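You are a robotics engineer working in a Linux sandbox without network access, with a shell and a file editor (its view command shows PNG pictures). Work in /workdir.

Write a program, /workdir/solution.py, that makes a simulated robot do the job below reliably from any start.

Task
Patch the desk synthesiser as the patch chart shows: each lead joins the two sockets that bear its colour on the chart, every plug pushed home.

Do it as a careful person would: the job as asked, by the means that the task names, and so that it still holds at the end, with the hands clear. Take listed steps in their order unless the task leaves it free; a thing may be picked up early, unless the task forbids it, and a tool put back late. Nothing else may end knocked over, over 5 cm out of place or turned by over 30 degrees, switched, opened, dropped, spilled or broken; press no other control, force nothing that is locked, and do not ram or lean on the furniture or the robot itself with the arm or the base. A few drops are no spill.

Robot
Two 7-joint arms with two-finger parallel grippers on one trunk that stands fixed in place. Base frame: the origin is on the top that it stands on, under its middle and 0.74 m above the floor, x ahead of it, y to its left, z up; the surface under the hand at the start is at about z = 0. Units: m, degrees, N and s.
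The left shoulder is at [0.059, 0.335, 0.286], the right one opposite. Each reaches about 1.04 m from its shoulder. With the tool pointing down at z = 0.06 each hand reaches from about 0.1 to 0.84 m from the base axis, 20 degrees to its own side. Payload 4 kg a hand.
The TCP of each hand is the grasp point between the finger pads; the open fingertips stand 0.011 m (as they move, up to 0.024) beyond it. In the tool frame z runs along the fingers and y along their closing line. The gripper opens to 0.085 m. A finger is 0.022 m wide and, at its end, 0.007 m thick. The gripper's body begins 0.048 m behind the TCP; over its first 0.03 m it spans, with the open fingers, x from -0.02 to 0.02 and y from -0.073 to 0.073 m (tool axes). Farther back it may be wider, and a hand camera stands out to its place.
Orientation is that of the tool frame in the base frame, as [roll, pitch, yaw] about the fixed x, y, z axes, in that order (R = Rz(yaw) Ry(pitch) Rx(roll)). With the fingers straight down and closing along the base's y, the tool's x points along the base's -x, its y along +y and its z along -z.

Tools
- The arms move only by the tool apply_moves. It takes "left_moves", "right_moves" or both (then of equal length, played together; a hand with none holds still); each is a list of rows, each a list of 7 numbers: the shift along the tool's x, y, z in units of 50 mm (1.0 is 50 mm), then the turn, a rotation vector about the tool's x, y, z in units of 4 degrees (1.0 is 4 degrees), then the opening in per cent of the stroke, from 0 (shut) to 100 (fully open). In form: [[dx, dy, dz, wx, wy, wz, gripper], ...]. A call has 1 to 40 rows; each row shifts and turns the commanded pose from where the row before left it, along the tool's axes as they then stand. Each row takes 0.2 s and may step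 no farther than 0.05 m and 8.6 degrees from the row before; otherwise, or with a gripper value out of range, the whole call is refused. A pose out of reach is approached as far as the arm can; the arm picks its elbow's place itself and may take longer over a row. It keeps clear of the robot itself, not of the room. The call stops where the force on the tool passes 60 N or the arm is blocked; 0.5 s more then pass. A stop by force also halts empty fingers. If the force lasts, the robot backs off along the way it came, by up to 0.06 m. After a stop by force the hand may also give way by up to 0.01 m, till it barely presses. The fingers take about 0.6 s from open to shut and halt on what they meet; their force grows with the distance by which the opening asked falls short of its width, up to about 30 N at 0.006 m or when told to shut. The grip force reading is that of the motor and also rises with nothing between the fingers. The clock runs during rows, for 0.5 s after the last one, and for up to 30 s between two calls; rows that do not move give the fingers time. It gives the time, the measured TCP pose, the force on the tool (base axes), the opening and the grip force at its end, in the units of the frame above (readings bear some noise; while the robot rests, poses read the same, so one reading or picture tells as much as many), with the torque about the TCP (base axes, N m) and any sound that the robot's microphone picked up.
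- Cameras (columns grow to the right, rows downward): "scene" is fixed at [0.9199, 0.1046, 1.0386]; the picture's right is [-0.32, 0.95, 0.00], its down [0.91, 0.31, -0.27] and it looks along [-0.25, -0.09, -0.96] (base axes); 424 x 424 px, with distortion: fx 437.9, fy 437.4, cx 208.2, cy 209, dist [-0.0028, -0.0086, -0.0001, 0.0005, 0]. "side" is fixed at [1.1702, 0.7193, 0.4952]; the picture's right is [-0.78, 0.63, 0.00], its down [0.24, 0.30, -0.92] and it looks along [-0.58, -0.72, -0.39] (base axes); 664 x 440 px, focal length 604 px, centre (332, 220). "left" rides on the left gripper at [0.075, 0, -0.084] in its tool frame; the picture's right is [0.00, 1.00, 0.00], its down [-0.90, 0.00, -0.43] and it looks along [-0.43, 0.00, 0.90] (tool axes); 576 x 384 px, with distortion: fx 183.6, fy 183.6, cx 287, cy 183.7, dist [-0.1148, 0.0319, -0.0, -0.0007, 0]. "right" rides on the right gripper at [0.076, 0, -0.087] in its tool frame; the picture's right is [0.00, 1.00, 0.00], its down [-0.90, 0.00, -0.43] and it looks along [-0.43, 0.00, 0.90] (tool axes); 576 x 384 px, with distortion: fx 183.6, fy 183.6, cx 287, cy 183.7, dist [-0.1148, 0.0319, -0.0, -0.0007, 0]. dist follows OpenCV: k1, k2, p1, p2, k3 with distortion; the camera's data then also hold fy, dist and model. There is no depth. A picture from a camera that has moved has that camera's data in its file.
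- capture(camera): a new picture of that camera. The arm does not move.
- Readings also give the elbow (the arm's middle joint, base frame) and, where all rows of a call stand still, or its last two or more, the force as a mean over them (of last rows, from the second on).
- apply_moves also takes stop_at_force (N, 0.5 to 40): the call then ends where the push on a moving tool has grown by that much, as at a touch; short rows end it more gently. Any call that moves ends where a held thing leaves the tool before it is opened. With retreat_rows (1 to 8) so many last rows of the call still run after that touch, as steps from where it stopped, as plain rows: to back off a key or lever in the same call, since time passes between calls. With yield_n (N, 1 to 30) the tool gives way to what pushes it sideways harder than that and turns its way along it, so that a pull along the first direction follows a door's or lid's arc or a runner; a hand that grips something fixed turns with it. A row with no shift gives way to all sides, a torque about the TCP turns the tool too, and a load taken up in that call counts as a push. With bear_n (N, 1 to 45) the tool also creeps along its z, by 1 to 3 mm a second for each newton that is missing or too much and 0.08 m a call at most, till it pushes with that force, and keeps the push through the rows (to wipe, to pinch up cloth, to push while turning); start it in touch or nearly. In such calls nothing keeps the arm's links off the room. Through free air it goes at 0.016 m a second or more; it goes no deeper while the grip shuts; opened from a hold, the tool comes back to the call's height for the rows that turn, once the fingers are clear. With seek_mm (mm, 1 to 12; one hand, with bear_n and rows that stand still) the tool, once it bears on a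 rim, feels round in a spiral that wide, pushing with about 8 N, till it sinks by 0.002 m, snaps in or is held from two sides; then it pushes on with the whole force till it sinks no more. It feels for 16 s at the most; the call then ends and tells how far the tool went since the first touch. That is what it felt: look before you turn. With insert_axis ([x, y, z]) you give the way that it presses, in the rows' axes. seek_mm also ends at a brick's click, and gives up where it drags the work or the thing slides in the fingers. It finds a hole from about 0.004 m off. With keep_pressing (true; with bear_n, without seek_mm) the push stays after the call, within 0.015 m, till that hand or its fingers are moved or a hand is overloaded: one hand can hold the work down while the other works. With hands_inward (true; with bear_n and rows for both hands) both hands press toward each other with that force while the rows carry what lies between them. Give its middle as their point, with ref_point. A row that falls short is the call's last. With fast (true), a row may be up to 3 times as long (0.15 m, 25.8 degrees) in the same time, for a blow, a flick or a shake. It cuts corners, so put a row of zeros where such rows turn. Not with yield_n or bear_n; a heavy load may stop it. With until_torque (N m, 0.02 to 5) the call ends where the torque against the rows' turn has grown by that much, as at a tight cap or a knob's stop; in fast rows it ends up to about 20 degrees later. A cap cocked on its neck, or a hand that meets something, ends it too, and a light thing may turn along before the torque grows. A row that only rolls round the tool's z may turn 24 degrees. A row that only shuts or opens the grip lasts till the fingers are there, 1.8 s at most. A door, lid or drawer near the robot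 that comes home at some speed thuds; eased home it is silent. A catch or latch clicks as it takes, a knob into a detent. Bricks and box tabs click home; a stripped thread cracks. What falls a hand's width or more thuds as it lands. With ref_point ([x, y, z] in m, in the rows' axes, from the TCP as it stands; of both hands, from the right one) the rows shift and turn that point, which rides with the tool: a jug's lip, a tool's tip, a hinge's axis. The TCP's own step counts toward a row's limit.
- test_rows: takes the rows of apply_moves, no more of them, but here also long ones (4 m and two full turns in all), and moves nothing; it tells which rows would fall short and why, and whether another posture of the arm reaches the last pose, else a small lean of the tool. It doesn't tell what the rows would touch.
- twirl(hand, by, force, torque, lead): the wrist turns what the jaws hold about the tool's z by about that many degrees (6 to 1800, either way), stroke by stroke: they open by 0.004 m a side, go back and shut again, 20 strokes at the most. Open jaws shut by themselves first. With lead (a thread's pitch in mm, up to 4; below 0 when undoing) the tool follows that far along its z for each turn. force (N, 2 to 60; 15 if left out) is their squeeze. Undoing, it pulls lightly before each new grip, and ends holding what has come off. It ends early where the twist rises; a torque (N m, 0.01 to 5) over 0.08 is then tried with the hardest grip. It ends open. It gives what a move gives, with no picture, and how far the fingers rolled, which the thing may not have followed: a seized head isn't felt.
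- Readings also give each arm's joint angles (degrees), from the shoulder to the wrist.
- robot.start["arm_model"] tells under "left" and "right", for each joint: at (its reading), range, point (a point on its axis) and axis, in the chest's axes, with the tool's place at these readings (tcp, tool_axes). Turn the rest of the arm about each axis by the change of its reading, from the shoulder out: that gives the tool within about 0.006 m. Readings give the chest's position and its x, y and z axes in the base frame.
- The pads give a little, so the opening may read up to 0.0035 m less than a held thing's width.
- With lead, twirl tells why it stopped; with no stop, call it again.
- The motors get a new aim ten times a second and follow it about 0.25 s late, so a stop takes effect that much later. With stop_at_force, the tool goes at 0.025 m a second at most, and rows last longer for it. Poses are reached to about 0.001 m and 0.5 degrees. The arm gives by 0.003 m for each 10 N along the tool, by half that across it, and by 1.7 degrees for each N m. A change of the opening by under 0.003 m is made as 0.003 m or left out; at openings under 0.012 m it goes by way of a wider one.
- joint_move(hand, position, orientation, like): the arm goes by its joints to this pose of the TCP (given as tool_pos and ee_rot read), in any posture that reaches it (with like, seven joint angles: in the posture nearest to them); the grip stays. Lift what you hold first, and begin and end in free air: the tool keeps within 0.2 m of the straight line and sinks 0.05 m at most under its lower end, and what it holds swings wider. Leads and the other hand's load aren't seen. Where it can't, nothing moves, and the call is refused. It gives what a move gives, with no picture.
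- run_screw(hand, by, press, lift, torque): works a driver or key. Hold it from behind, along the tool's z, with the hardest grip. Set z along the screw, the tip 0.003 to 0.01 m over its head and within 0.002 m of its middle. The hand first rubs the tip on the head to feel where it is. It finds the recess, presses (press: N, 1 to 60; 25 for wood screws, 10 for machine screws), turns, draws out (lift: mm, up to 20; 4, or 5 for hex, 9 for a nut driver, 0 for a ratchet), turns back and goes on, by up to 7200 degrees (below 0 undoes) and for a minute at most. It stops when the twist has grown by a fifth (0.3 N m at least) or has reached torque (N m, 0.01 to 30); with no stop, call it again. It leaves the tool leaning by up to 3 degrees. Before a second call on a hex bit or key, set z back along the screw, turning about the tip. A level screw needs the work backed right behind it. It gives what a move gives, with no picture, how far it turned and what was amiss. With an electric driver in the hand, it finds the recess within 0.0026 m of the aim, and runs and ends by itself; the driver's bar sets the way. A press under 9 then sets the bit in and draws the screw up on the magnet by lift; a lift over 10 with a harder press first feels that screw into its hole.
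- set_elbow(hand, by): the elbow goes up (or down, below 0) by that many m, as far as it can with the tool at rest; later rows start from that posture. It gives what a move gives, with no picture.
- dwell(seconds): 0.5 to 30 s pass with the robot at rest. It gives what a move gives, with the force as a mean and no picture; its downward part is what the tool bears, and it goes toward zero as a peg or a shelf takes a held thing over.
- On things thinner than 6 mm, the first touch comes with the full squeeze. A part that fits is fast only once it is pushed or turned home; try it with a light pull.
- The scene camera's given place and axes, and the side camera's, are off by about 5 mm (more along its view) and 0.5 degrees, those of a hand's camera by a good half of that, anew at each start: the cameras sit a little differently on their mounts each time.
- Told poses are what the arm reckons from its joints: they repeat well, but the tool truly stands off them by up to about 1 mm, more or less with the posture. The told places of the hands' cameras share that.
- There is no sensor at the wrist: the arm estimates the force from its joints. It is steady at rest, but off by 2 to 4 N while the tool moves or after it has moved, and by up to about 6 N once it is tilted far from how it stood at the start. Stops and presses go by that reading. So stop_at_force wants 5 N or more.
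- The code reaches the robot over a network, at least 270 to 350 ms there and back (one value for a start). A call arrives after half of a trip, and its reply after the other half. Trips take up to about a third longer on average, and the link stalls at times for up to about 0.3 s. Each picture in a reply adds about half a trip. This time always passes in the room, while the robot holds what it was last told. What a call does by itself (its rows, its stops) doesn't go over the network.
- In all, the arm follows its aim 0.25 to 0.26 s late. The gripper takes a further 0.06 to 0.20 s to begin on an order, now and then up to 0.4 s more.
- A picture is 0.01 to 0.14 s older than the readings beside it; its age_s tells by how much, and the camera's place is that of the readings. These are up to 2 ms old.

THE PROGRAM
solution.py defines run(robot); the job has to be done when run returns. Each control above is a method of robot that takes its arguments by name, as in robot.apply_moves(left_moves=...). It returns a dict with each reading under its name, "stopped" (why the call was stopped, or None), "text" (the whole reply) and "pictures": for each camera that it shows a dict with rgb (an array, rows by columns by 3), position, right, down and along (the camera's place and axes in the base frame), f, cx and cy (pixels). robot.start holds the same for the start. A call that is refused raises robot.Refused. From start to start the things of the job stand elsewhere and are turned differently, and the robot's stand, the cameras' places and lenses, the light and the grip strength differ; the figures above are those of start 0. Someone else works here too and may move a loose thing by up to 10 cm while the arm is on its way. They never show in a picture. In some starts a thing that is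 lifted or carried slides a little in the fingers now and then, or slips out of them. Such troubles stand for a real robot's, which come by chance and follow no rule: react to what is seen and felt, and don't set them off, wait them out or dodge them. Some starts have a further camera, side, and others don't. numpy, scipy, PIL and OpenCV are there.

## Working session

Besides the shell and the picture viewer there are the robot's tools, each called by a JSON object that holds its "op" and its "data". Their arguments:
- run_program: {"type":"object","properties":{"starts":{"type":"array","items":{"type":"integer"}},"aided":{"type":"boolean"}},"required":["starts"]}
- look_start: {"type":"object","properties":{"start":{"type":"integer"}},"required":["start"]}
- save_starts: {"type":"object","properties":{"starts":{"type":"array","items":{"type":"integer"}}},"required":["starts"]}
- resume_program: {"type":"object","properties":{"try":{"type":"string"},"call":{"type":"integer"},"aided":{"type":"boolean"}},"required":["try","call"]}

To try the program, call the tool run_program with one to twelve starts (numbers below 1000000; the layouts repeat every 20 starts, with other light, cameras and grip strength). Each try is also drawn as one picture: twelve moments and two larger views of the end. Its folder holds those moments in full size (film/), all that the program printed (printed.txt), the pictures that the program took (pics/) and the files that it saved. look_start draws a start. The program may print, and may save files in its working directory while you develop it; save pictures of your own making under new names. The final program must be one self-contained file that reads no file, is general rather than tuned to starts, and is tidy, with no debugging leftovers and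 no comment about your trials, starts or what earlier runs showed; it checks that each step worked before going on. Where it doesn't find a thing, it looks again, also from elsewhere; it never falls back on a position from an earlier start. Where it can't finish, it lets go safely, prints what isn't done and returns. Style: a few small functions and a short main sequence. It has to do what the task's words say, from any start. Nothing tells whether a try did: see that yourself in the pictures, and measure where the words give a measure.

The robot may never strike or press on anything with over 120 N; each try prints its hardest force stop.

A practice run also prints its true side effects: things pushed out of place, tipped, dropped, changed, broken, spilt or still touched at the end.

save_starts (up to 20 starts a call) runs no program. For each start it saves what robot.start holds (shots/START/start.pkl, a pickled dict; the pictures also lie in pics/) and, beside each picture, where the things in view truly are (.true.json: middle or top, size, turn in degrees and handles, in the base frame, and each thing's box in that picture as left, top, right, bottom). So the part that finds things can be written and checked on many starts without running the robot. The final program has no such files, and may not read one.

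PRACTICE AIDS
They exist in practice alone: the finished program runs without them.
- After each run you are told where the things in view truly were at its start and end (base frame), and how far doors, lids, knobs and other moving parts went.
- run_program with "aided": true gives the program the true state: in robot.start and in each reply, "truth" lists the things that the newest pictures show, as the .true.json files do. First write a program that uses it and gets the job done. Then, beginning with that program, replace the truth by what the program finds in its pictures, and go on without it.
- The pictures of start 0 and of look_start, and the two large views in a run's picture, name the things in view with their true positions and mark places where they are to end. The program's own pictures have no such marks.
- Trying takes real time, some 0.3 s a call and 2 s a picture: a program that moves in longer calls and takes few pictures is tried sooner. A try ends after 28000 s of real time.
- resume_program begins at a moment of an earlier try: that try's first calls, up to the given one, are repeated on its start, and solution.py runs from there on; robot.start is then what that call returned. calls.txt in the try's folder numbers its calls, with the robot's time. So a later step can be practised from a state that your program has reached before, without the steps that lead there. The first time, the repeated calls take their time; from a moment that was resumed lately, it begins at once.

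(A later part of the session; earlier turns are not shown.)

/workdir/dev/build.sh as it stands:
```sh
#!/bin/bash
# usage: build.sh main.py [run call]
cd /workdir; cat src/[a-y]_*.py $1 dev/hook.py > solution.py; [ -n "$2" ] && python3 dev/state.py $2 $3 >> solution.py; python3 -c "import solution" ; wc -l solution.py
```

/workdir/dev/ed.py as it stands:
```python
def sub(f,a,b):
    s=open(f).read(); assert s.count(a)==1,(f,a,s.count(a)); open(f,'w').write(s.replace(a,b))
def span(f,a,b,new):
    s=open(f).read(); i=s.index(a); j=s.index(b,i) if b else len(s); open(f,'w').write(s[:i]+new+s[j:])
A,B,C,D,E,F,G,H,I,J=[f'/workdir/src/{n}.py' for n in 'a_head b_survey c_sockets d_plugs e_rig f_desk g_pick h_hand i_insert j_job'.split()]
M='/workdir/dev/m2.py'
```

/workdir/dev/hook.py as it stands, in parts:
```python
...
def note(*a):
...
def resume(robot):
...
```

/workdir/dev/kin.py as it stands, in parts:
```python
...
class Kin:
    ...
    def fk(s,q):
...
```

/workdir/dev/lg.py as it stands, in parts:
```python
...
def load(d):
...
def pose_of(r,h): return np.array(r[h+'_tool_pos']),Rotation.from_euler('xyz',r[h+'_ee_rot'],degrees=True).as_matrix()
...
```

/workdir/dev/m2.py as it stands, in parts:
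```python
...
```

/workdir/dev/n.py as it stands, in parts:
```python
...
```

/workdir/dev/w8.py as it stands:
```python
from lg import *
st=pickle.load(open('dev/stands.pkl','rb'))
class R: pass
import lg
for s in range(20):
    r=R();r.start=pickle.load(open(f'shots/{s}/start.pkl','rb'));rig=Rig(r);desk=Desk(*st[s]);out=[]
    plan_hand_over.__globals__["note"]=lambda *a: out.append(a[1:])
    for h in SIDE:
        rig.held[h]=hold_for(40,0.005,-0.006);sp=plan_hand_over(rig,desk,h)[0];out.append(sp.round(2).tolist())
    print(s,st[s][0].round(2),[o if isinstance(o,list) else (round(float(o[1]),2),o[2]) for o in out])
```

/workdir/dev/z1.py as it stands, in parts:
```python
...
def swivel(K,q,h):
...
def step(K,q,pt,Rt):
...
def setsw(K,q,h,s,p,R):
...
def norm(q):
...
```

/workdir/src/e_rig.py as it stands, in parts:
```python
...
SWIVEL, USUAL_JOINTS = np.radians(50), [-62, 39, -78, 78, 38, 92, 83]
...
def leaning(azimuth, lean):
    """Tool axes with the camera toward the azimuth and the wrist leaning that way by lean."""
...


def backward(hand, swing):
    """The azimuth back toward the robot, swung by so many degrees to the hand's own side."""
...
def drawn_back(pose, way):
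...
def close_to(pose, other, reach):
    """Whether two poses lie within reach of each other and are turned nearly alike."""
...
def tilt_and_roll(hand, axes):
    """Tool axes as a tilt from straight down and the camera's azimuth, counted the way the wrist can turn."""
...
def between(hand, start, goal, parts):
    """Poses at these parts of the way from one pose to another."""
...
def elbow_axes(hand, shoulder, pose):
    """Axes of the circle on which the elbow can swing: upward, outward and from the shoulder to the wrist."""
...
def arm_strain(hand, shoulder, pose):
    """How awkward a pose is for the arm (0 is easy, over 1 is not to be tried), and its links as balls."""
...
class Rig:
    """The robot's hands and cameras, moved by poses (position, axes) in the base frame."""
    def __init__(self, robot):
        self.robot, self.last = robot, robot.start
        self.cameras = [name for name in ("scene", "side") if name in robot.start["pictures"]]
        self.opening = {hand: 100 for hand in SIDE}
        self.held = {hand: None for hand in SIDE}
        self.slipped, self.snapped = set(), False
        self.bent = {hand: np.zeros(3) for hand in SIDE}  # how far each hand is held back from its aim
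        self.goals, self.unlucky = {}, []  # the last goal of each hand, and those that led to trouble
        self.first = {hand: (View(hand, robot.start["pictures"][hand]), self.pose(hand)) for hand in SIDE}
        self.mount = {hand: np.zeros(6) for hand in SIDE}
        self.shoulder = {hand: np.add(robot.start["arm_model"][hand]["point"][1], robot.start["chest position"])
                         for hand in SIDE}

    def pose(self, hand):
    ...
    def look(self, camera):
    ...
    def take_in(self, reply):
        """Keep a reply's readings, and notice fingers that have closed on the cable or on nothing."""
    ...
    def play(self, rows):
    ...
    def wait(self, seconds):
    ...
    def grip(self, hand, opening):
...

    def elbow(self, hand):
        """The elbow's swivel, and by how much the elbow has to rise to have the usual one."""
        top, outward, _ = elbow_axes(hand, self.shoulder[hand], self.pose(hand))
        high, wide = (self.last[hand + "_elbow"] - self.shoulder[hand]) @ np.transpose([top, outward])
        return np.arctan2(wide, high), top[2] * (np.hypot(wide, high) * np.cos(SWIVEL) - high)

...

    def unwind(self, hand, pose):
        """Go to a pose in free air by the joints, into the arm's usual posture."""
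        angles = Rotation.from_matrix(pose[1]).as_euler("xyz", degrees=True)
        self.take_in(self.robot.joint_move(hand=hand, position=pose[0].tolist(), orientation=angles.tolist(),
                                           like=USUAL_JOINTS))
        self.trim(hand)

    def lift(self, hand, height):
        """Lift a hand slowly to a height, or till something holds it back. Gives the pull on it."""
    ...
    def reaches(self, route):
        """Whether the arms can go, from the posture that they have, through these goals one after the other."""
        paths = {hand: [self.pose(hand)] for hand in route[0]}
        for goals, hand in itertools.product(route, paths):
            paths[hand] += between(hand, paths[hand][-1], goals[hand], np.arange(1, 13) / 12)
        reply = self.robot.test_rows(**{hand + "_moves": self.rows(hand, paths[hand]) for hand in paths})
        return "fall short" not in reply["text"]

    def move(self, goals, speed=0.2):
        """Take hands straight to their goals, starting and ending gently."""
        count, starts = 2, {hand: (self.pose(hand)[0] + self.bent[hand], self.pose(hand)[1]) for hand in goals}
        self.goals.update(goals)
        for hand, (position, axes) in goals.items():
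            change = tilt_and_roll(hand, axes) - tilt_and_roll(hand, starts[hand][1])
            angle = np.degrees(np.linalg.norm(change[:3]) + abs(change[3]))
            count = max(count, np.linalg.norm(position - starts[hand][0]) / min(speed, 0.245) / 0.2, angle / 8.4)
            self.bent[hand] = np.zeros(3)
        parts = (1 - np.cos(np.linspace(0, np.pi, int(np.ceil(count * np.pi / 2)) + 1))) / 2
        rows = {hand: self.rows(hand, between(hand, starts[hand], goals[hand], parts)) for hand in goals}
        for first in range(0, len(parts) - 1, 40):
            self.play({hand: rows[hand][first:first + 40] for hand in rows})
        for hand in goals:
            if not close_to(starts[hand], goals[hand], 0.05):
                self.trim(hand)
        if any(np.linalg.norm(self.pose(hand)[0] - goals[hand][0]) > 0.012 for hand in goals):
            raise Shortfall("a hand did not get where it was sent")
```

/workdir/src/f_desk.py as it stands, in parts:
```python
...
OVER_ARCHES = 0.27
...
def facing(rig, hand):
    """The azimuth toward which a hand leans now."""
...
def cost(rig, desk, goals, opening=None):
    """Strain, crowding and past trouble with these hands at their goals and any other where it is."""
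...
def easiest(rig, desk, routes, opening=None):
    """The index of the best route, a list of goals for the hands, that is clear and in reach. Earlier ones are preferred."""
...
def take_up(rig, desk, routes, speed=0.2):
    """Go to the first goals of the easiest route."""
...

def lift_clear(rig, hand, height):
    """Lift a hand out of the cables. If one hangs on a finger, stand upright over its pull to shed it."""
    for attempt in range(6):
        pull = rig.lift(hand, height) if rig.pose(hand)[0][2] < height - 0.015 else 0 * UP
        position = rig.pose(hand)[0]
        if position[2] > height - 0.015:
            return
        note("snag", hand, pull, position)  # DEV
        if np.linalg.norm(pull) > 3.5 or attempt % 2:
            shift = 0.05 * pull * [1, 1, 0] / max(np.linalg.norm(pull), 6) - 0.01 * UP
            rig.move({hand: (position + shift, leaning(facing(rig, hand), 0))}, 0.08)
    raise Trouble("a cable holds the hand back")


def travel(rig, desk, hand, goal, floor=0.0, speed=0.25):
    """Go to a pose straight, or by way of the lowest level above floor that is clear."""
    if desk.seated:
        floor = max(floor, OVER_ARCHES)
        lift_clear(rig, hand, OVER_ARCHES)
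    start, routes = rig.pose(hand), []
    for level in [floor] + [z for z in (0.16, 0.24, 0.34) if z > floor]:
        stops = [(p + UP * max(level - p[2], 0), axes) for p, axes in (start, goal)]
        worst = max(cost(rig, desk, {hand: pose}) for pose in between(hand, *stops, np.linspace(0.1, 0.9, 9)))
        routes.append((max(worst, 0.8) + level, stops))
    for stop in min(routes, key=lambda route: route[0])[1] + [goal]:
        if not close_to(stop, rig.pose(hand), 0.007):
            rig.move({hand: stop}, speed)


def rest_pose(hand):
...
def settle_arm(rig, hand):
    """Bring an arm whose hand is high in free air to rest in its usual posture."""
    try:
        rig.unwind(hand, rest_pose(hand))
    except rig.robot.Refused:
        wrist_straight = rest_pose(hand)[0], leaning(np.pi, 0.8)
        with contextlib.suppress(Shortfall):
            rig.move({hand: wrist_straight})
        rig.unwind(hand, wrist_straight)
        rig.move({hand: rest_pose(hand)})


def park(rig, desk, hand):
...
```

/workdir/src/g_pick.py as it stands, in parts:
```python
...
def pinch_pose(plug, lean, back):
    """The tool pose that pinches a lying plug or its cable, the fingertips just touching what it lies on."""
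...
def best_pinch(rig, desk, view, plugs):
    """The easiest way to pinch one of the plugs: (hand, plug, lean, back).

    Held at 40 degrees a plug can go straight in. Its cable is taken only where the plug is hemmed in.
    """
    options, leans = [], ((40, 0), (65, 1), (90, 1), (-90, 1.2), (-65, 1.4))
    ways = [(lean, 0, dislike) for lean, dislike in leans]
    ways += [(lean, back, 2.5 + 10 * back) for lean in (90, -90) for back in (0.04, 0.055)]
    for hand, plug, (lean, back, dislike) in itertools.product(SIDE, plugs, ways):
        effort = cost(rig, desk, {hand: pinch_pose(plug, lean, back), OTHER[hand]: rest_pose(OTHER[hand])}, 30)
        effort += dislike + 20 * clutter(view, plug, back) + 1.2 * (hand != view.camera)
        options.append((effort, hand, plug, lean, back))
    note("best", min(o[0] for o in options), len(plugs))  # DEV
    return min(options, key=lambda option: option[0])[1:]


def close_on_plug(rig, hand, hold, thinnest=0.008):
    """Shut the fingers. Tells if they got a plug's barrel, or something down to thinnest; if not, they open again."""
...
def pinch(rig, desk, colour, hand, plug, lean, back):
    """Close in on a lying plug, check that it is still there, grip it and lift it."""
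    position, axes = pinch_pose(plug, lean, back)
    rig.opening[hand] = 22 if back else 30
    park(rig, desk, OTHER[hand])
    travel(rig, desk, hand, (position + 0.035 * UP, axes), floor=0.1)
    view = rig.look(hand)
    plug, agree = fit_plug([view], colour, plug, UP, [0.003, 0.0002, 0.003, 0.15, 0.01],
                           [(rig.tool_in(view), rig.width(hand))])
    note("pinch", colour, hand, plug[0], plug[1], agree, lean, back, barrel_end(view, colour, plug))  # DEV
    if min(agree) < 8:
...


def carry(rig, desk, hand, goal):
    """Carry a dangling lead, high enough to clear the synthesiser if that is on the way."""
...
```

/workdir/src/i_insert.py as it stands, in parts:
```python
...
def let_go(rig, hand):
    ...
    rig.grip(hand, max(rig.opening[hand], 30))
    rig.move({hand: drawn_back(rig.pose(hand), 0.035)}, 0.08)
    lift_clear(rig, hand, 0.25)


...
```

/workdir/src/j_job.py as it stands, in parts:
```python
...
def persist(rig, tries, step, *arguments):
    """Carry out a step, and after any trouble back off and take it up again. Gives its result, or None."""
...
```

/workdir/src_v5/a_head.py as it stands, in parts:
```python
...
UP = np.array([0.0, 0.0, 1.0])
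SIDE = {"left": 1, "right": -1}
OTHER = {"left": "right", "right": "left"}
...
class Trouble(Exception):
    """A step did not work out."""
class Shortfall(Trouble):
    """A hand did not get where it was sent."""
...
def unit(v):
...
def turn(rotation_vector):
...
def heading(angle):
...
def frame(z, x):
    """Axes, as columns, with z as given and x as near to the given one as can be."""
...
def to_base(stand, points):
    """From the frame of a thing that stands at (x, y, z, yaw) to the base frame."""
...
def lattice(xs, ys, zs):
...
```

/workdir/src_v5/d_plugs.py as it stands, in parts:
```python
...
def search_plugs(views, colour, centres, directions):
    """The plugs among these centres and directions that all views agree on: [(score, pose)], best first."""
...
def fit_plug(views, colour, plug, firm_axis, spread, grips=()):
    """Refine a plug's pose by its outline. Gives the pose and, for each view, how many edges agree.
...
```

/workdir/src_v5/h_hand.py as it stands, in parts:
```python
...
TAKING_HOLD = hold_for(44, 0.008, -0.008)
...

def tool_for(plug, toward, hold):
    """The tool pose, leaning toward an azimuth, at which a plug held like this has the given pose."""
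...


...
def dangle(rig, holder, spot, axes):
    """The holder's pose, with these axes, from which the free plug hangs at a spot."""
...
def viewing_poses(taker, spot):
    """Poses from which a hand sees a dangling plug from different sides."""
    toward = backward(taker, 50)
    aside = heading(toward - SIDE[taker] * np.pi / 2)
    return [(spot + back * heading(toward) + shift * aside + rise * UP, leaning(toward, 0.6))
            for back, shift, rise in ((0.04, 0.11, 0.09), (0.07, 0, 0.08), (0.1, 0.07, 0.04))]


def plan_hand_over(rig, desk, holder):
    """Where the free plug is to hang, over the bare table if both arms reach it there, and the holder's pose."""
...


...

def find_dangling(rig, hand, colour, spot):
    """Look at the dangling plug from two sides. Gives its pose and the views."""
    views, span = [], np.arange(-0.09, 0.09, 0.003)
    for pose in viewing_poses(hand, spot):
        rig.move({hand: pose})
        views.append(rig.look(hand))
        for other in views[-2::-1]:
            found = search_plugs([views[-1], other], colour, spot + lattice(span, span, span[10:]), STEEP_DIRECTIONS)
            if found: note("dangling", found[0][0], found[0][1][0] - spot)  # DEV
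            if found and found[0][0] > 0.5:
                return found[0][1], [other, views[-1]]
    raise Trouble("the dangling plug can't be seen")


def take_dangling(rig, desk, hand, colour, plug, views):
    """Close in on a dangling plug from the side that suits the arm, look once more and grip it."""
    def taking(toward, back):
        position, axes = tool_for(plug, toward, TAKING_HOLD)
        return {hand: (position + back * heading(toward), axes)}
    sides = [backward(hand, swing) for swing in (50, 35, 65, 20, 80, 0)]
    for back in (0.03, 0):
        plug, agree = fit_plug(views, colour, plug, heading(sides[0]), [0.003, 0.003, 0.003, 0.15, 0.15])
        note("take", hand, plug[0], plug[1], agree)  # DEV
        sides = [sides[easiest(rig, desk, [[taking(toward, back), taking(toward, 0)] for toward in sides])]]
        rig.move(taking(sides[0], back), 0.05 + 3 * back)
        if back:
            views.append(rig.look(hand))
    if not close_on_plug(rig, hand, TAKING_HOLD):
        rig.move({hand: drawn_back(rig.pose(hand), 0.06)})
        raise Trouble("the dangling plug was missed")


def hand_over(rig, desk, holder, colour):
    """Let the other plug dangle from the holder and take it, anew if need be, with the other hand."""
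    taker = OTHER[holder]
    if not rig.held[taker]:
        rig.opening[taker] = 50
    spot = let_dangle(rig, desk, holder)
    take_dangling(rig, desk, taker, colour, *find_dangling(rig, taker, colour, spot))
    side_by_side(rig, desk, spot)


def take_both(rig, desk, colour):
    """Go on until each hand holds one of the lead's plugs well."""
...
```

View /workdir/view/a.png

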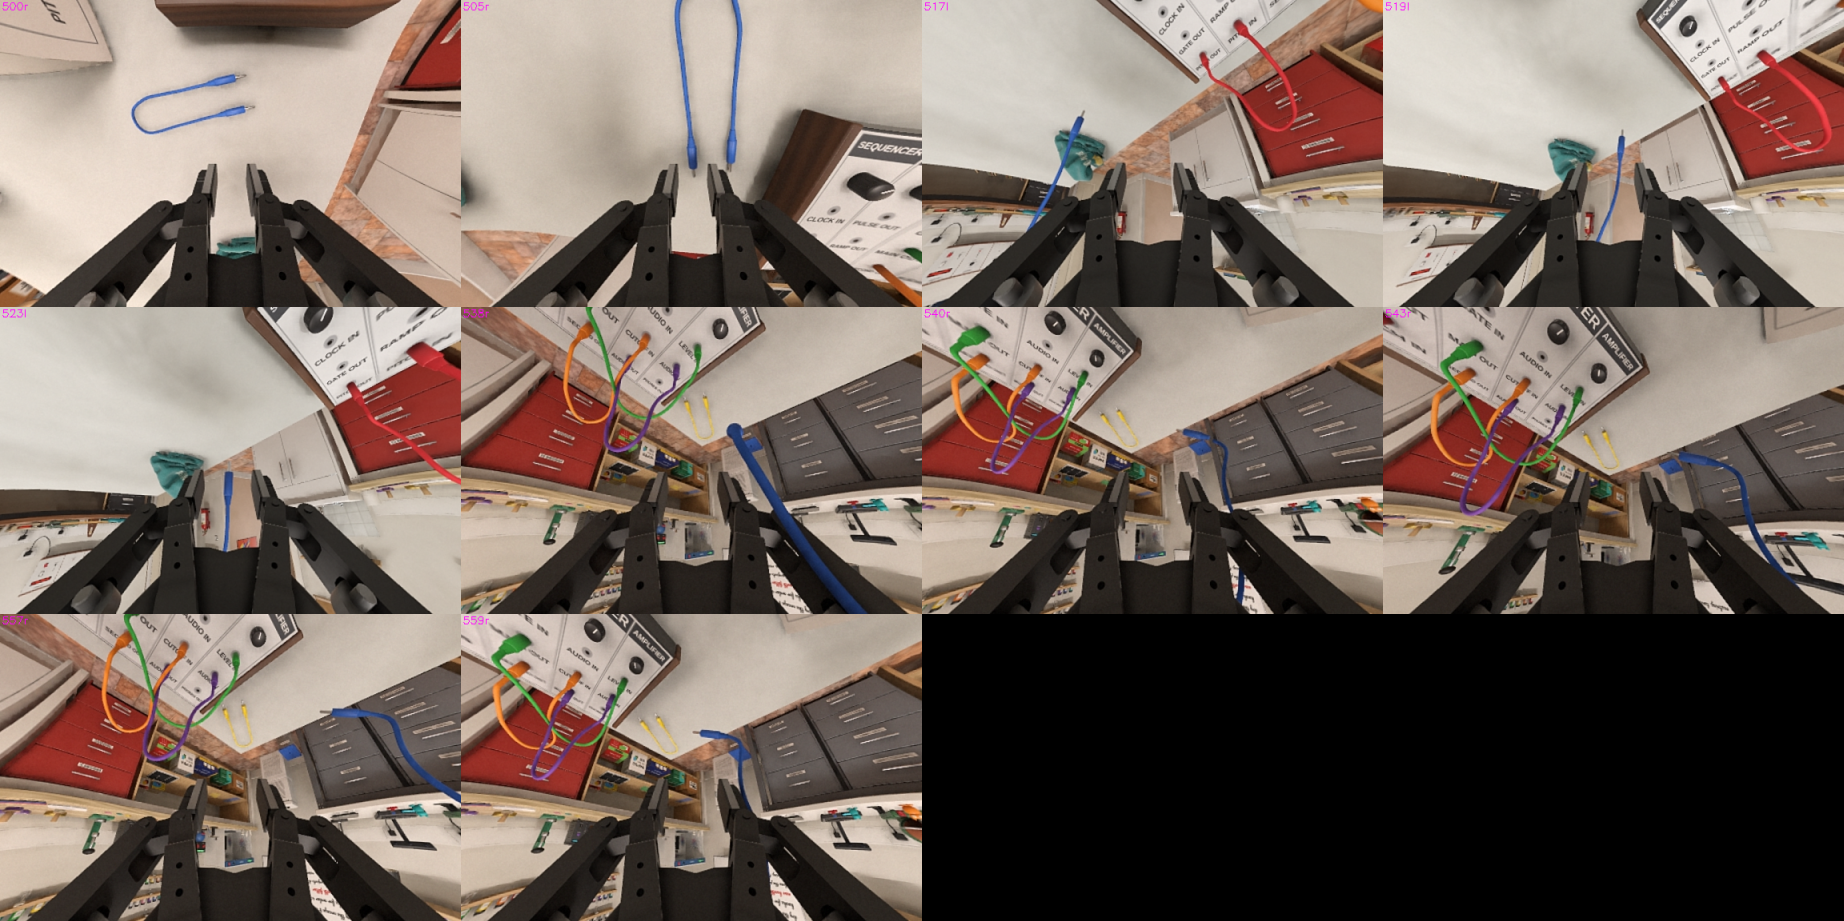

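```bash
cd /workdir; cat > dev/z3.py <<'EOF'
from z1 import *
L=load(sys.argv[1]);h=sys.argv[2];n=int(sys.argv[3]);st=L[0][1];K=Kin(st,h);last=st
class R: pass
r=R();r.start=st
sh=np.add(st["arm_model"][h]["point"][1], st["chest position"])
for e in L:
    if e[0]!='call' or 'clock' not in e[4]: continue
    if e[1]==n: break
    last=e[4]
q=np.radians(last[h+'_joint angles']);p,Rm,_,_=K.fk(q);q2=q.copy();print('start',swivel(K,q,h))
for row in np.array(e[3][h+'_moves']):
    p=p+Rm@row[:3]*0.05;Rm=Rm@turn(np.radians(row[3:6]*4));q,_=step(K,q,p,Rm);q2=setsw(K,step(K,q2,p,Rm)[0],h,50,p,Rm)
    print(np.degrees(q).round(),round(swivel(K,q,h)),np.degrees(q2).round(),round(arm_strain(h,sh,(p,Rm))[0],2))
print(e[4][h+'_joint angles'],swivel(K,np.radians(e[4][h+'_joint angles']),h),e[4]['text'][-200:])
EOF
python3 dev/z3.py 030_start75 right 80
```

```text
start 39.89318088054152
[  4.  43. -59.  92.  59.  36. 145.] 39 [  0.  49. -70.  91.  70.  43. 139.] 0.01
[  5.  44. -55.  94.  64.  28. 140.] 37 [  0.  50. -67.  94.  76.  37. 133.] 0.0
[  8.  44. -46.  97.  73.  16. 129.] 32 [ -0.  54. -66.  97.  89.  32. 123.] 0.0
[ 18.  41. -27.  99.  87.   0. 108.] 18 [  0.  56. -62.  98. 101.  27. 111.] 0.0
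[ 51.  39.  25. 103.  74. -29. 104.] -15 [  0.  57. -62.  99. 106.  26. 107.] 0.0
[29.0, 39.4, -9.2, 99.7, 71.0, -10.9, 118.5] 6.681026410519659 bow: [0.2961, -0.2062, 0.6109]
right joints allow a turn about the tool's z of: [360.0, -70.0]
chest position: [-0.0001, 0.0001, 0.2858]
chest axes: [[1.0, 0.0, 0.0], [0.0, 1.0, 0.0], [0.0, 0.0, 1.0]]
```

```bash
cd /workdir; python3 - <<'EOF'
import sys;sys.path.insert(0,'dev')
from ed import *
span(E,"    def elbow(","    def unwind",'''    def swivel(self, hand, pose=None, elbow=None):
        """The elbow's swivel, and by how much the elbow has to rise to have the usual one."""
        if pose is None:
            pose, elbow = self.pose(hand), self.last[hand + "_elbow"]
        top, outward, _ = elbow_axes(hand, self.shoulder[hand], pose)
        high, wide = (elbow - self.shoulder[hand]) @ np.transpose([top, outward])
        return np.arctan2(wide, high), top[2] * (np.hypot(wide, high) * np.cos(SWIVEL) - high)

    def trim(self, hand):
        swivel, rise = self.swivel(hand)
        if swivel > 0.15 and abs(swivel - SWIVEL) > 0.17:
            self.take_in(self.robot.set_elbow(hand=hand, by=float(rise)))

    def at_ease(self, hand):
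        """Whether the shoulder, the elbow and the wrist all bend the usual way."""
        joints = self.last[hand + "_joint angles"]
        return min(joints[1], joints[5], self.swivel(hand)[0] - 0.15) > 0

    def steady_for(self, hand, path):
        """The index up to which the tool can follow a path before the elbow has swung far."""
        points, axes = self.model[hand]["point"] + self.chest, np.array(self.model[hand]["axis"])
        turns = np.radians(np.subtract(self.last[hand + "_joint angles"], self.model[hand]["at"]))
        for index, (here, there) in enumerate(zip(path, path[1:] + path[-1:])):
            for k, angle in enumerate(turns):
                rotation = turn(angle * axes[k]).T
                points[k:], axes[k:] = points[k] + (points[k:] - points[k]) @ rotation, axes[k:] @ rotation
            if index > 1 and abs(self.swivel(hand, here, points[3])[0] - self.swivel(hand)[0]) > 0.3:
                return index - 1
            step = np.r_[there[0] - here[0], Rotation.from_matrix(there[1] @ here[1].T).as_rotvec()]
            turns = np.linalg.pinv(np.c_[np.cross(axes, here[0] - points), axes].T, 0.005) @ step
        return len(path) - 1

''')
sub(E,'''        self.shoulder = {hand: np.add(robot.start["arm_model"][hand]["point"][1], robot.start["chest position"])
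                         for hand in SIDE}
''','''        self.model, self.chest = robot.start["arm_model"], np.array(robot.start["chest position"])
        self.shoulder = {hand: self.model[hand]["point"][1] + self.chest for hand in SIDE}
''')
span(E,"    def move(",None,'''    def glide(self, goals, speed):
        """Take hands straight to their goals, starting and ending gently."""
        count, starts = 2, {hand: (self.pose(hand)[0] + self.bent[hand], self.pose(hand)[1]) for hand in goals}
        for hand, (position, axes) in goals.items():
            change = tilt_and_roll(hand, axes) - tilt_and_roll(hand, starts[hand][1])
            angle = np.degrees(np.linalg.norm(change[:3]) + abs(change[3]))
            count = max(count, np.linalg.norm(position - starts[hand][0]) / min(speed, 0.245) / 0.2, angle / 8.4)
            self.bent[hand] = np.zeros(3)
        parts = (1 - np.cos(np.linspace(0, np.pi, int(np.ceil(count * np.pi / 2)) + 1))) / 2
        rows = {hand: self.rows(hand, between(hand, starts[hand], goals[hand], parts)) for hand in goals}
        for first in range(0, len(parts) - 1, 40):
            self.play({hand: rows[hand][first:first + 40] for hand in rows})
        for hand in goals:
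            if not close_to(starts[hand], goals[hand], 0.04):
                self.trim(hand)
        if any(np.linalg.norm(self.pose(hand)[0] - goals[hand][0]) > 0.012 for hand in goals):
            raise Shortfall("a hand did not get where it was sent")

    def move(self, goals, speed=0.2):
        """Take hands to their goals, halting on the way where an elbow has to be put back."""
        self.goals.update(goals)
        for _ in range(5):
            paths = {hand: between(hand, self.pose(hand), goals[hand], np.linspace(0, 1, 25)) for hand in goals}
            halt = min(self.steady_for(hand, paths[hand]) for hand in goals)
            if halt == 24:
                break
            note("halt", halt)  # DEV
            self.glide({hand: paths[hand][halt] for hand in goals}, speed)
        self.glide(goals, speed)


''')
span(F,"def lift_clear","def travel",'''def lift_clear(rig, hand, height):
    """Lift a hand out of the cables.

    If one hangs on a finger, the hand stands upright over its pull to shed it. If the arm
    can't go straight up, the hand shifts toward where the arm has more room.
    """
    for attempt in range(8):
        pull = rig.lift(hand, height) if rig.pose(hand)[0][2] < height - 0.015 else 0 * UP
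        position, axes = rig.pose(hand)
        if position[2] > height - 0.015:
            return
        note("snag", hand, pull, position)  # DEV
        if np.linalg.norm(pull) > 3.5:
            shift = 0.05 * pull * [1, 1, 0] / max(np.linalg.norm(pull), 6) - 0.01 * UP
            rig.move({hand: (position + shift, leaning(facing(rig, hand), 0))}, 0.08)
        elif attempt:
            shift = 0.025 * attempt * unit([0.55 - position[0], 0.1 * SIDE[hand] - position[1], 0]) + 0.01 * UP
            rig.move({hand: (position + shift, axes)}, 0.08)
    raise Trouble("something holds the hand back")


''')
sub(G,'''        effort = cost(rig, desk, {hand: pinch_pose(plug, lean, back), OTHER[hand]: rest_pose(OTHER[hand])}, 30)
''','''        position, axes = pinch_pose(plug, lean, back)
        effort = max(cost(rig, desk, {hand: (position + rise * UP, axes), OTHER[hand]: rest_pose(OTHER[hand])}, 30)
                     for rise in (0, 0.25))
''')
span(H,"def plan_hand_over","def find_dangling",'''def abreast(place):
    """Goals for the two hands, level with each other, high on either side of a place."""
    return [{hand: (place * [1, 1, 0] + [forward, 0.065 * SIDE[hand], OVER_ARCHES],
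                    leaning(backward(hand, 30) + np.radians(skew), lean)) for hand in SIDE}
            for forward, lean, skew in itertools.product((0, 0.05), (0.65, 0.45), (0, 20, -20, 40, -40))]


def side_by_side(rig, desk, place):
    take_up(rig, desk, [[goals] for goals in abreast(place)], 0.15)


def plan_hand_over(rig, desk, holder):
    """Where the free plug is to hang, over the bare table if both arms reach it there, and the holder's pose."""
    taker, options = OTHER[holder], []
    places = ((0.26, 0.16, 0), (0.22, 0.16, 0.2), (-0.24, 0.16, 0.6), (0, 0.24, 0.8))
    for x, (y, z, dislike) in itertools.product((-0.04, 0, -0.08), places):
        spot = to_base(desk.synth, [x, SIDE[holder] * y, z])
        poses = viewing_poses(taker, spot)[:2] + [tool_for((spot, -UP), backward(taker, 50), TAKING_HOLD)]
        least = max(0.4, min(cost(rig, desk, goals, 0) for goals in abreast(spot)))
        for swing, lean in itertools.product((18, 0, -15), (0.3, 0.1)):
            above = dangle(rig, holder, spot, leaning(backward(holder, swing), lean))
            effort = max(cost(rig, desk, {holder: above, taker: pose}, 50) for pose in poses)
            options.append((max(effort, least) + dislike, spot, above))
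    note("spot", holder, min(o[0] for o in options), divmod(int(np.argmin([o[0] for o in options])), 6))  # DEV
    return min(options, key=lambda option: option[0])[1:]


def drop_plug(rig, desk, taker, spot, above):
    """Bring the taker's plug under the holder, with some slack left in the cable, and let go of it."""
    axes = leaning(backward(taker, 50), 0.7)
    rise = 0.035 + 0.045 * (1 + (axes @ rig.held[taker][1])[2]) + 0.02 * len(rig.slipped)
    take_up(rig, desk, [[{OTHER[taker]: above, taker: (spot + [aside, SIDE[taker] * aside, rise], axes)}]
                        for aside in (0, 0.015, 0.03, 0.045)], 0.15)
    rig.grip(taker, 50)
    rig.move({taker: drawn_back(rig.pose(taker), 0.07)})
    rig.wait(3)


def let_dangle(rig, desk, holder):
    """Let the other plug hang free from the holder. Gives the spot where it hangs."""
    taker, (spot, above) = OTHER[holder], plan_hand_over(rig, desk, holder)
    if rig.held[taker]:
        side_by_side(rig, desk, np.mean([rig.pose(hand)[0] for hand in SIDE], axis=0))
        side_by_side(rig, desk, spot)
        drop_plug(rig, desk, taker, spot, above)
    else:
        park(rig, desk, taker)
        carry(rig, desk, holder, above)
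        travel(rig, desk, taker, viewing_poses(taker, spot)[0], floor=OVER_ARCHES)
    return spot


''')
sub(I,'''    rig.move({hand: drawn_back(rig.pose(hand), 0.035)}, 0.08)
''','''    with contextlib.suppress(Shortfall):
        rig.move({hand: drawn_back(rig.pose(hand), 0.035)}, 0.08)
''')
EOF
grep -n "STEEP" src/*.py; python3 dev/w8.py | sed -n '1p;6,8p;16,17p;20p'
```

```text
src/h_hand.py:6:STEEP_DIRECTIONS = np.array([unit([x, y, -1]) for x in np.arange(-0.45, 0.5, 0.15)
src/h_hand.py:98:            found = search_plugs([views[-1], other], colour, spot + lattice(span, span, span[10:]), STEEP_DIRECTIONS)
0 [ 0.58  0.05  0.   -0.03] [(0.6, (9, 0)), [0.51, 0.27, 0.16], (0.4, (0, 0)), [0.53, -0.21, 0.16]]
5 [0.58 0.1  0.   0.06] [(0.86, (9, 1)), [0.49, 0.31, 0.16], (0.4, (8, 0)), [0.51, -0.16, 0.16]]
6 [ 0.51  0.07  0.   -0.05] [(0.6, (1, 0)), [0.48, 0.29, 0.16], (0.4, (0, 0)), [0.46, -0.19, 0.16]]
7 [0.51 0.01 0.   0.  ] [(0.4, (0, 0)), [0.47, 0.27, 0.16], (0.4, (0, 0)), [0.47, -0.25, 0.16]]
15 [ 0.45 -0.09  0.   -0.83] [(0.79, (9, 0)), [0.56, 0.11, 0.16], (0.76, (5, 0)), [0.29, -0.24, 0.16]]
16 [ 0.55  0.11  0.   -0.08] [(0.95, (8, 3)), [0.49, 0.37, 0.16], (0.4, (0, 0)), [0.49, -0.15, 0.16]]
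19 [ 0.48  0.01  0.   -0.02] [(0.4, (0, 0)), [0.44, 0.27, 0.16], (0.4, (0, 0)), [0.43, -0.25, 0.16]]
```

```bash
cd /workdir; cat dev/state.py; python3 - <<'EOF'
import sys;sys.path.insert(0,'dev')
from ed import *
sub(H,'''    axes = leaning(backward(taker, 50), 0.7)
''','''    toward = backward(taker, 50)
    axes = leaning(toward, 0.7)
''')
sub(H,'''    rig.move({taker: drawn_back(rig.pose(taker), 0.07)})
''','''    rig.move({taker: (rig.pose(taker)[0] + 0.06 * heading(toward) + max(0.07 - rise, 0) * UP, axes)})
''')
span(H,"STEEP_DIRECTIONS =","def tool_for",'''TAKING_SWINGS = (50, 35, 65, 20, 80, 0)
HANGING_DIRECTIONS = np.array([np.sin(tilt) * heading(angle) - np.cos(tilt) * UP for tilt in np.arange(0, 1.3, 0.18)
                               for angle in np.linspace(0, 2 * np.pi, 1 + int(28 * np.sin(tilt)), endpoint=False)])


''')
span(H,"def find_dangling","def take_both",'''def find_dangling(rig, hand, colour, spot):
    """Look at the dangling plug from two sides. Gives its pose and the views."""
    views, span = [], np.arange(-0.09, 0.09, 0.003)
    centres = spot + lattice(span, span, span[10:])
    for pose in viewing_poses(hand, spot):
        rig.move({hand: pose})
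        views.append(rig.look(hand))
        for other in views[-2::-1]:
            found = search_plugs([views[-1], other], colour, centres, HANGING_DIRECTIONS)
            if found: note("dangling", found[0][0], found[0][1][0] - spot, found[0][1][1])  # DEV
            if found and found[0][0] > 0.5:
                return found[0][1], [other, views[-1]]
    raise Trouble("the dangling plug can't be seen")


def turn_kink(rig, desk, holder, plug):
    """Turn the holder about a plug that hangs askew, till that points a way in which it can be taken."""
    taker, (position, axes), routes = OTHER[holder], rig.pose(holder), []
    for angle, swing in itertools.product(sorted(range(-150, 151, 25), key=abs), TAKING_SWINGS):
        spin = turn(np.radians(angle) * UP)
        taking = tool_for((plug[0], spin @ plug[1]), backward(taker, swing), TAKING_HOLD)
        routes.append([{holder: (plug[0] + spin @ (position - plug[0]), spin @ axes), taker: pose}
                       for pose in viewing_poses(taker, plug[0])[:2] + [drawn_back(taking, 0.03), taking]])
    take_up(rig, desk, routes, 0.1)
    rig.wait(2)


def take_dangling(rig, desk, hand, colour, plug, views):
    """Close in on a dangling plug from the side that suits the arm, look once more and grip it."""
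    def taking(toward, back):
        position, axes = tool_for(plug, toward, TAKING_HOLD)
        return {hand: (position + back * frame(plug[1], heading(toward))[:, 0], axes)}
    sides = [backward(hand, swing) for swing in TAKING_SWINGS]
    for back in (0.03, 0):
        plug, agree = fit_plug(views, colour, plug, heading(sides[0]), [0.003, 0.003, 0.003, 0.15, 0.15])
        note("take", hand, plug[0], plug[1], agree)  # DEV
        sides = [sides[easiest(rig, desk, [[taking(toward, back), taking(toward, 0)] for toward in sides])]]
        rig.move(taking(sides[0], back), 0.05 + 3 * back)
        if back:
            views.append(rig.look(hand))
    if not close_on_plug(rig, hand, TAKING_HOLD):
        rig.move({hand: drawn_back(rig.pose(hand), 0.06)})
        raise Trouble("the dangling plug was missed")


def hand_over(rig, desk, holder, colour):
    """Let the other plug dangle from the holder and take it, anew if need be, with the other hand."""
    taker = OTHER[holder]
    if not rig.held[taker]:
        rig.opening[taker] = 50
    spot = let_dangle(rig, desk, holder)
    plug, views = find_dangling(rig, taker, colour, spot)
    if plug[1][2] > -0.87:
        turn_kink(rig, desk, holder, plug)
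        plug, views = find_dangling(rig, taker, colour, plug[0])
    take_dangling(rig, desk, taker, colour, plug, views)
    side_by_side(rig, desk, spot)


''')
EOF
cat > dev/m10.py <<'EOF'
def run(robot):
    rig,desk=resume(robot)
    persist(rig,3,patch,desk,'blue')
EOF
```

```text
from lg import *
import base64
L=load(sys.argv[1]);n=int(sys.argv[2])
e=[e for e in L if e[0]=='call' and e[1]>=n][:2][-1]
print(f"\nSTATE={base64.b64encode(e[6])!r}\n")
```

```bash
cd /workdir; cat > dev/state.py <<'EOF'
from lg import *
import base64
L=load(sys.argv[1]);n=int(sys.argv[2])
e=[e for e in L if e[0]=='call' and e[1]>=n][:2][-1]
st=pickle.loads(e[6]);st['Rig'].setdefault('model',L[0][1]['arm_model']);st['Rig'].setdefault('chest',np.array(L[0][1]['chest position']))
print(f"\nSTATE={base64.b64encode(pickle.dumps(st))!r}\n")
EOF
dev/build.sh dev/m10.py 030_start61 536; sed -n 534,538p runs/030_start61/calls.txt | cut -c1-150
cat > dev/z4.py <<'EOF'
from z1 import *
L=load('030_start75');st=L[0][1]
class R: pass
r=R();r.start=dict(st,pictures={c:dict(p,rgb=cv2.imdecode(p['rgb'],1)) for c,p in st['pictures'].items()});rig=Rig(r);last=st;import time;t=time.time();k=0
for e in L:
    if e[0]!='call' or 'clock' not in e[4]: continue
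    if e[2]=='apply_moves' and e[1]<93:
        for h in SIDE:
            if h+'_moves' in e[3]:
                rig.last=last;s0=rig.swivel(h)[0];k+=1
                n=rig.steady_for(h,between(h,pose_of(last,h),pose_of(e[4],h),np.linspace(0,1,25)));rig.last=e[4];s1=rig.swivel(h)[0]
                if n<24 or abs(s1-s0)>0.2: print(e[1],h,n,np.degrees([s0,s1]).round())
    last=e[4]
print((time.time()-t)/k)
EOF
python3 dev/z4.py
```

```text
1631 solution.py
534 996.1 s apply_moves
535 997.7 s apply_moves
536 1001.5 s dwell
537 1003.3 s apply_moves
538 1003.6 s capture
4 left 24 [48. 32.]
8 left 24 [51. 64.]
30 left 14 [51. 28.]
33 right 13 [47. 22.]
55 right 24 [41. 59.]
72 right 17 [59. 79.]
80 right 21 [40.  7.]
87 left 24 [54. 71.]
92 right 24 [-61. -77.]
0.010279795018638052
```

{"op": "resume_program", "data": {"try": "030_start61", "call": 536}}

```text
start 61: the program ran to its end; ended at 1103 s after 41 calls; force stops 0; side effects: patch blue b is still touched; patch blue lead is still touched; picture: runs/031_start61/film.png
truly, at the start (base frame, m): red patch lead middle [0.467, -0.232, 0.003]; red plug middle [0.479, -0.141, 0.005], turned 5.0 degrees; red plug middle [0.434, -0.148, 0.005], turned 6.0 degrees; yellow patch lead middle [0.679, 0.367, 0.002]; yellow plug middle [0.661, 0.278, 0.005], turned 163.0 degrees; yellow plug middle [0.621, 0.296, 0.005], turned 158.0 degrees; blue patch lead middle [0.516, -0.268, 0.004]; blue plug middle [0.563, -0.186, 0.005], turned 163.0 degrees; blue plug middle [0.521, -0.18, 0.005], turned 161.0 degrees; green patch lead middle [0.428, 0.355, 0.002]; green plug middle [0.466, 0.272, 0.005], turned -167.0 degrees; green plug middle [0.423, 0.264, 0.005], turned -73.0 degrees; orange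 patch lead middle [0.7, -0.226, 0.002]; orange plug middle [0.695, -0.135, 0.005], turned -159.0 degrees; orange plug middle [0.653, -0.148, 0.005], turned -161.0 degrees; purple patch lead middle [0.546, 0.353, 0.002]
truly, at the end (base frame, m): red patch lead middle [0.663, -0.004, 0.143]; red plug middle [0.641, -0.04, 0.063], turned 39.0 degrees; red plug middle [0.64, 0.015, 0.063], turned 148.0 degrees; yellow patch lead middle [0.679, 0.367, 0.002]; yellow plug middle [0.661, 0.278, 0.005], turned 163.0 degrees; yellow plug middle [0.621, 0.296, 0.005], turned 158.0 degrees; blue patch lead middle [0.53, 0.27, 0.281]; blue plug middle [0.553, 0.264, 0.145], turned 96.0 degrees; blue plug middle [0.52, 0.289, 0.367], turned 32.0 degrees; green patch lead middle [0.611, 0.144, 0.118]; green plug middle [0.597, 0.069, 0.063], turned -40.0 degrees; green plug middle [0.553, 0.178, 0.063], turned -165.0 degrees; orange patch lead middle [0.659, 0.108, 0.119]; orange plug middle [0.596, 0.124, 0.063], turned -93.0 degrees; orange plug middle [0.638, 0.07, 0.063], turned 21.0 degrees; purple patch lead middle [0.62, 0.148, 0.149]
patch: the rows must be a list of 1 to 40 entries
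patch: the rows must be a list of 1 to 40 entries
patch: the rows must be a list of 1 to 40 entries
```

```bash
cd /workdir; python3 dev/n.py last 'TROUBLE|spot|dangling|take|formation|halt|hold|real|Trace|Error' | cut -c1-170 | head -70
```

```text
## /031_start61
1 spot left 0.7464 (9, 0)
4 halt 23
12 dangling 0.9641 [-0.036, -0.018, -0.018] [0.7833, 0.0, -0.6216]
12 formation 1.63 28 78
12 TROUBLE patch the rows must be a list of 1 to 40 entries 1032.5
12 spot left 0.8489 (0, 3)
13 halt 18
17 halt 21
25 dangling 0.9819 [-0.039, -0.027, -0.015] [0.882, 0.0, -0.4713]
25 formation 1.44 65 78
25 TROUBLE patch the rows must be a list of 1 to 40 entries 1066.9
25 spot left 1.078 (5, 3)
26 halt 13
30 halt 17
38 dangling 0.9928 [-0.036, -0.027, -0.015] [0.882, 0.0, -0.4713]
38 formation 0.7 14 78
38 TROUBLE patch the rows must be a list of 1 to 40 entries 1100.7
38 real 148 cpu 6
```

```bash
cd /workdir; sed -i 's|np.arange(1, 13) / 12)|np.arange(1, 11) / 10)|' src/e_rig.py; dev/build.sh dev/m10.py 030_start61 536
```

```text
1631 solution.py
```

{"op": "resume_program", "data": {"try": "030_start61", "call": 536}}

```text
start 61: the program ran to its end; ended at 1200 s after 106 calls; force stops 0; side effects: none; picture: runs/032_start61/film.png
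truly, at the start (base frame, m): red patch lead middle [0.467, -0.232, 0.003]; red plug middle [0.479, -0.141, 0.005], turned 5.0 degrees; red plug middle [0.434, -0.148, 0.005], turned 6.0 degrees; yellow patch lead middle [0.679, 0.367, 0.002]; yellow plug middle [0.661, 0.278, 0.005], turned 163.0 degrees; yellow plug middle [0.621, 0.296, 0.005], turned 158.0 degrees; blue patch lead middle [0.516, -0.268, 0.004]; blue plug middle [0.563, -0.186, 0.005], turned 163.0 degrees; blue plug middle [0.521, -0.18, 0.005], turned 161.0 degrees; green patch lead middle [0.428, 0.355, 0.002]; green plug middle [0.466, 0.272, 0.005], turned -167.0 degrees; green plug middle [0.423, 0.264, 0.005], turned -73.0 degrees; orange patch lead middle [0.7, -0.226, 0.002]; orange plug middle [0.695, -0.135, 0.005], turned -159.0 degrees; orange plug middle [0.653, -0.148, 0.005], turned -161.0 degrees; purple patch lead middle [0.546, 0.353, 0.002]
truly, at the end (base frame, m): red patch lead middle [0.662, -0.004, 0.143]; red plug middle [0.641, -0.04, 0.063], turned 41.0 degrees; red plug middle [0.64, 0.015, 0.063], turned 148.0 degrees; yellow patch lead middle [0.679, 0.367, 0.002]; yellow plug middle [0.661, 0.278, 0.005], turned 163.0 degrees; yellow plug middle [0.621, 0.296, 0.005], turned 158.0 degrees; blue patch lead middle [0.546, 0.058, 0.091]; blue plug middle [0.598, 0.014, 0.063], turned -120.0 degrees; blue plug middle [0.555, 0.123, 0.063], turned 36.0 degrees; green patch lead middle [0.611, 0.144, 0.118]; green plug middle [0.597, 0.069, 0.063], turned -41.0 degrees; green plug middle [0.553, 0.178, 0.063], turned -167.0 degrees; orange patch lead middle [0.659, 0.108, 0.119]; orange plug middle [0.596, 0.124, 0.063], turned -91.0 degrees; orange plug middle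 [0.638, 0.07, 0.063], turned 21.0 degrees; purple patch lead middle [0.62, 0.147, 0.149]
```

```bash
cd /workdir; python3 dev/n.py last 'TROUBLE|spot|dangling|take|formation|halt|hold|real|Trace|Error' | cut -c1-170 | head -70
```

```text
## /032_start61
1 spot left 0.7464 (9, 0)
11 dangling 0.9971 [-0.045, -0.018, -0.015] [0.7729, -0.4249, -0.4713]
11 formation 2.39 77 78
12 halt 4
21 dangling 0.9795 [-0.006, 0.0, 0.0] [-0.5622, 0.6796, -0.4713]
21 take right [0.4626, 0.2676, 0.1459] [-0.4447, 0.7106, -0.5452] [24, 14]
21 formation 0.53 5 6
25 take right [0.4623, 0.2698, 0.1442] [-0.4309, 0.7076, -0.56] [24, 13, 22]
25 formation 0.2 0 1
28 formation 0.22 1 20
29 halt 5
31 halt 7
32 halt 15
35 formation 0.2 0 20
38 formation 0.2 0 320
42 hold right -0.2 [14, 17] [-13.6, 43.7, 44.0] [-11.3, 42.1, 51.7]
42 formation 0.24 32 320
46 hold left 0.8 [13, 13] [-13.6, 43.7, 44.0] [-9.8, 42.8, 45.3]
46 formation 0.29 214 960
47 halt 13
76 halt 17
79 formation 0.22 1 20
106 real 405 cpu 8
```

```bash
cd /workdir && dev/build.sh dev/m2.py && wc -l solution.py src/*.py && cat dev/build.sh && cat dev/m2.py && python3 -c "import ast;ast.parse(open('solution.py').read())"
```

```text
1646 solution.py
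  1646 solution.py
   130 src/a_head.py
    82 src/b_survey.py
    67 src/c_sockets.py
   141 src/d_plugs.py
   242 src/e_rig.py
   263 src/f_desk.py
   140 src/g_pick.py
   160 src/h_hand.py
   222 src/i_insert.py
   137 src/j_job.py
  3230 total
#!/bin/bash
# usage: build.sh main.py [run call]
cd /workdir; cat src/[a-y]_*.py $1 dev/hook.py > solution.py; [ -n "$2" ] && python3 dev/state.py $2 $3 >> solution.py; python3 -c "import solution" ; wc -l solution.py
def run(robot):
    rig = Rig(robot)
    desk = persist(rig, 3, survey)
    if desk is None:
        print("Not done: no lead is patched.")
        return
    for _ in range(2):
        for colour in unfinished(desk):
            note('=====', colour, rig.last['clock'])  # DEV
            persist(rig, 8, patch, desk, colour)
            if colour in unfinished(desk):
                persist(rig, 3, set_aside, desk, colour)
                persist(rig, 3, withdraw, desk)
        persist(rig, 2, review, desk)
        if not unfinished(desk):
            break
    persist(rig, 3, withdraw, desk)
    rig.look(rig.cameras[-1])  # DEV
    print(f"Not done: {', '.join(unfinished(desk))}." if unfinished(desk) else "All leads are patched.")
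```

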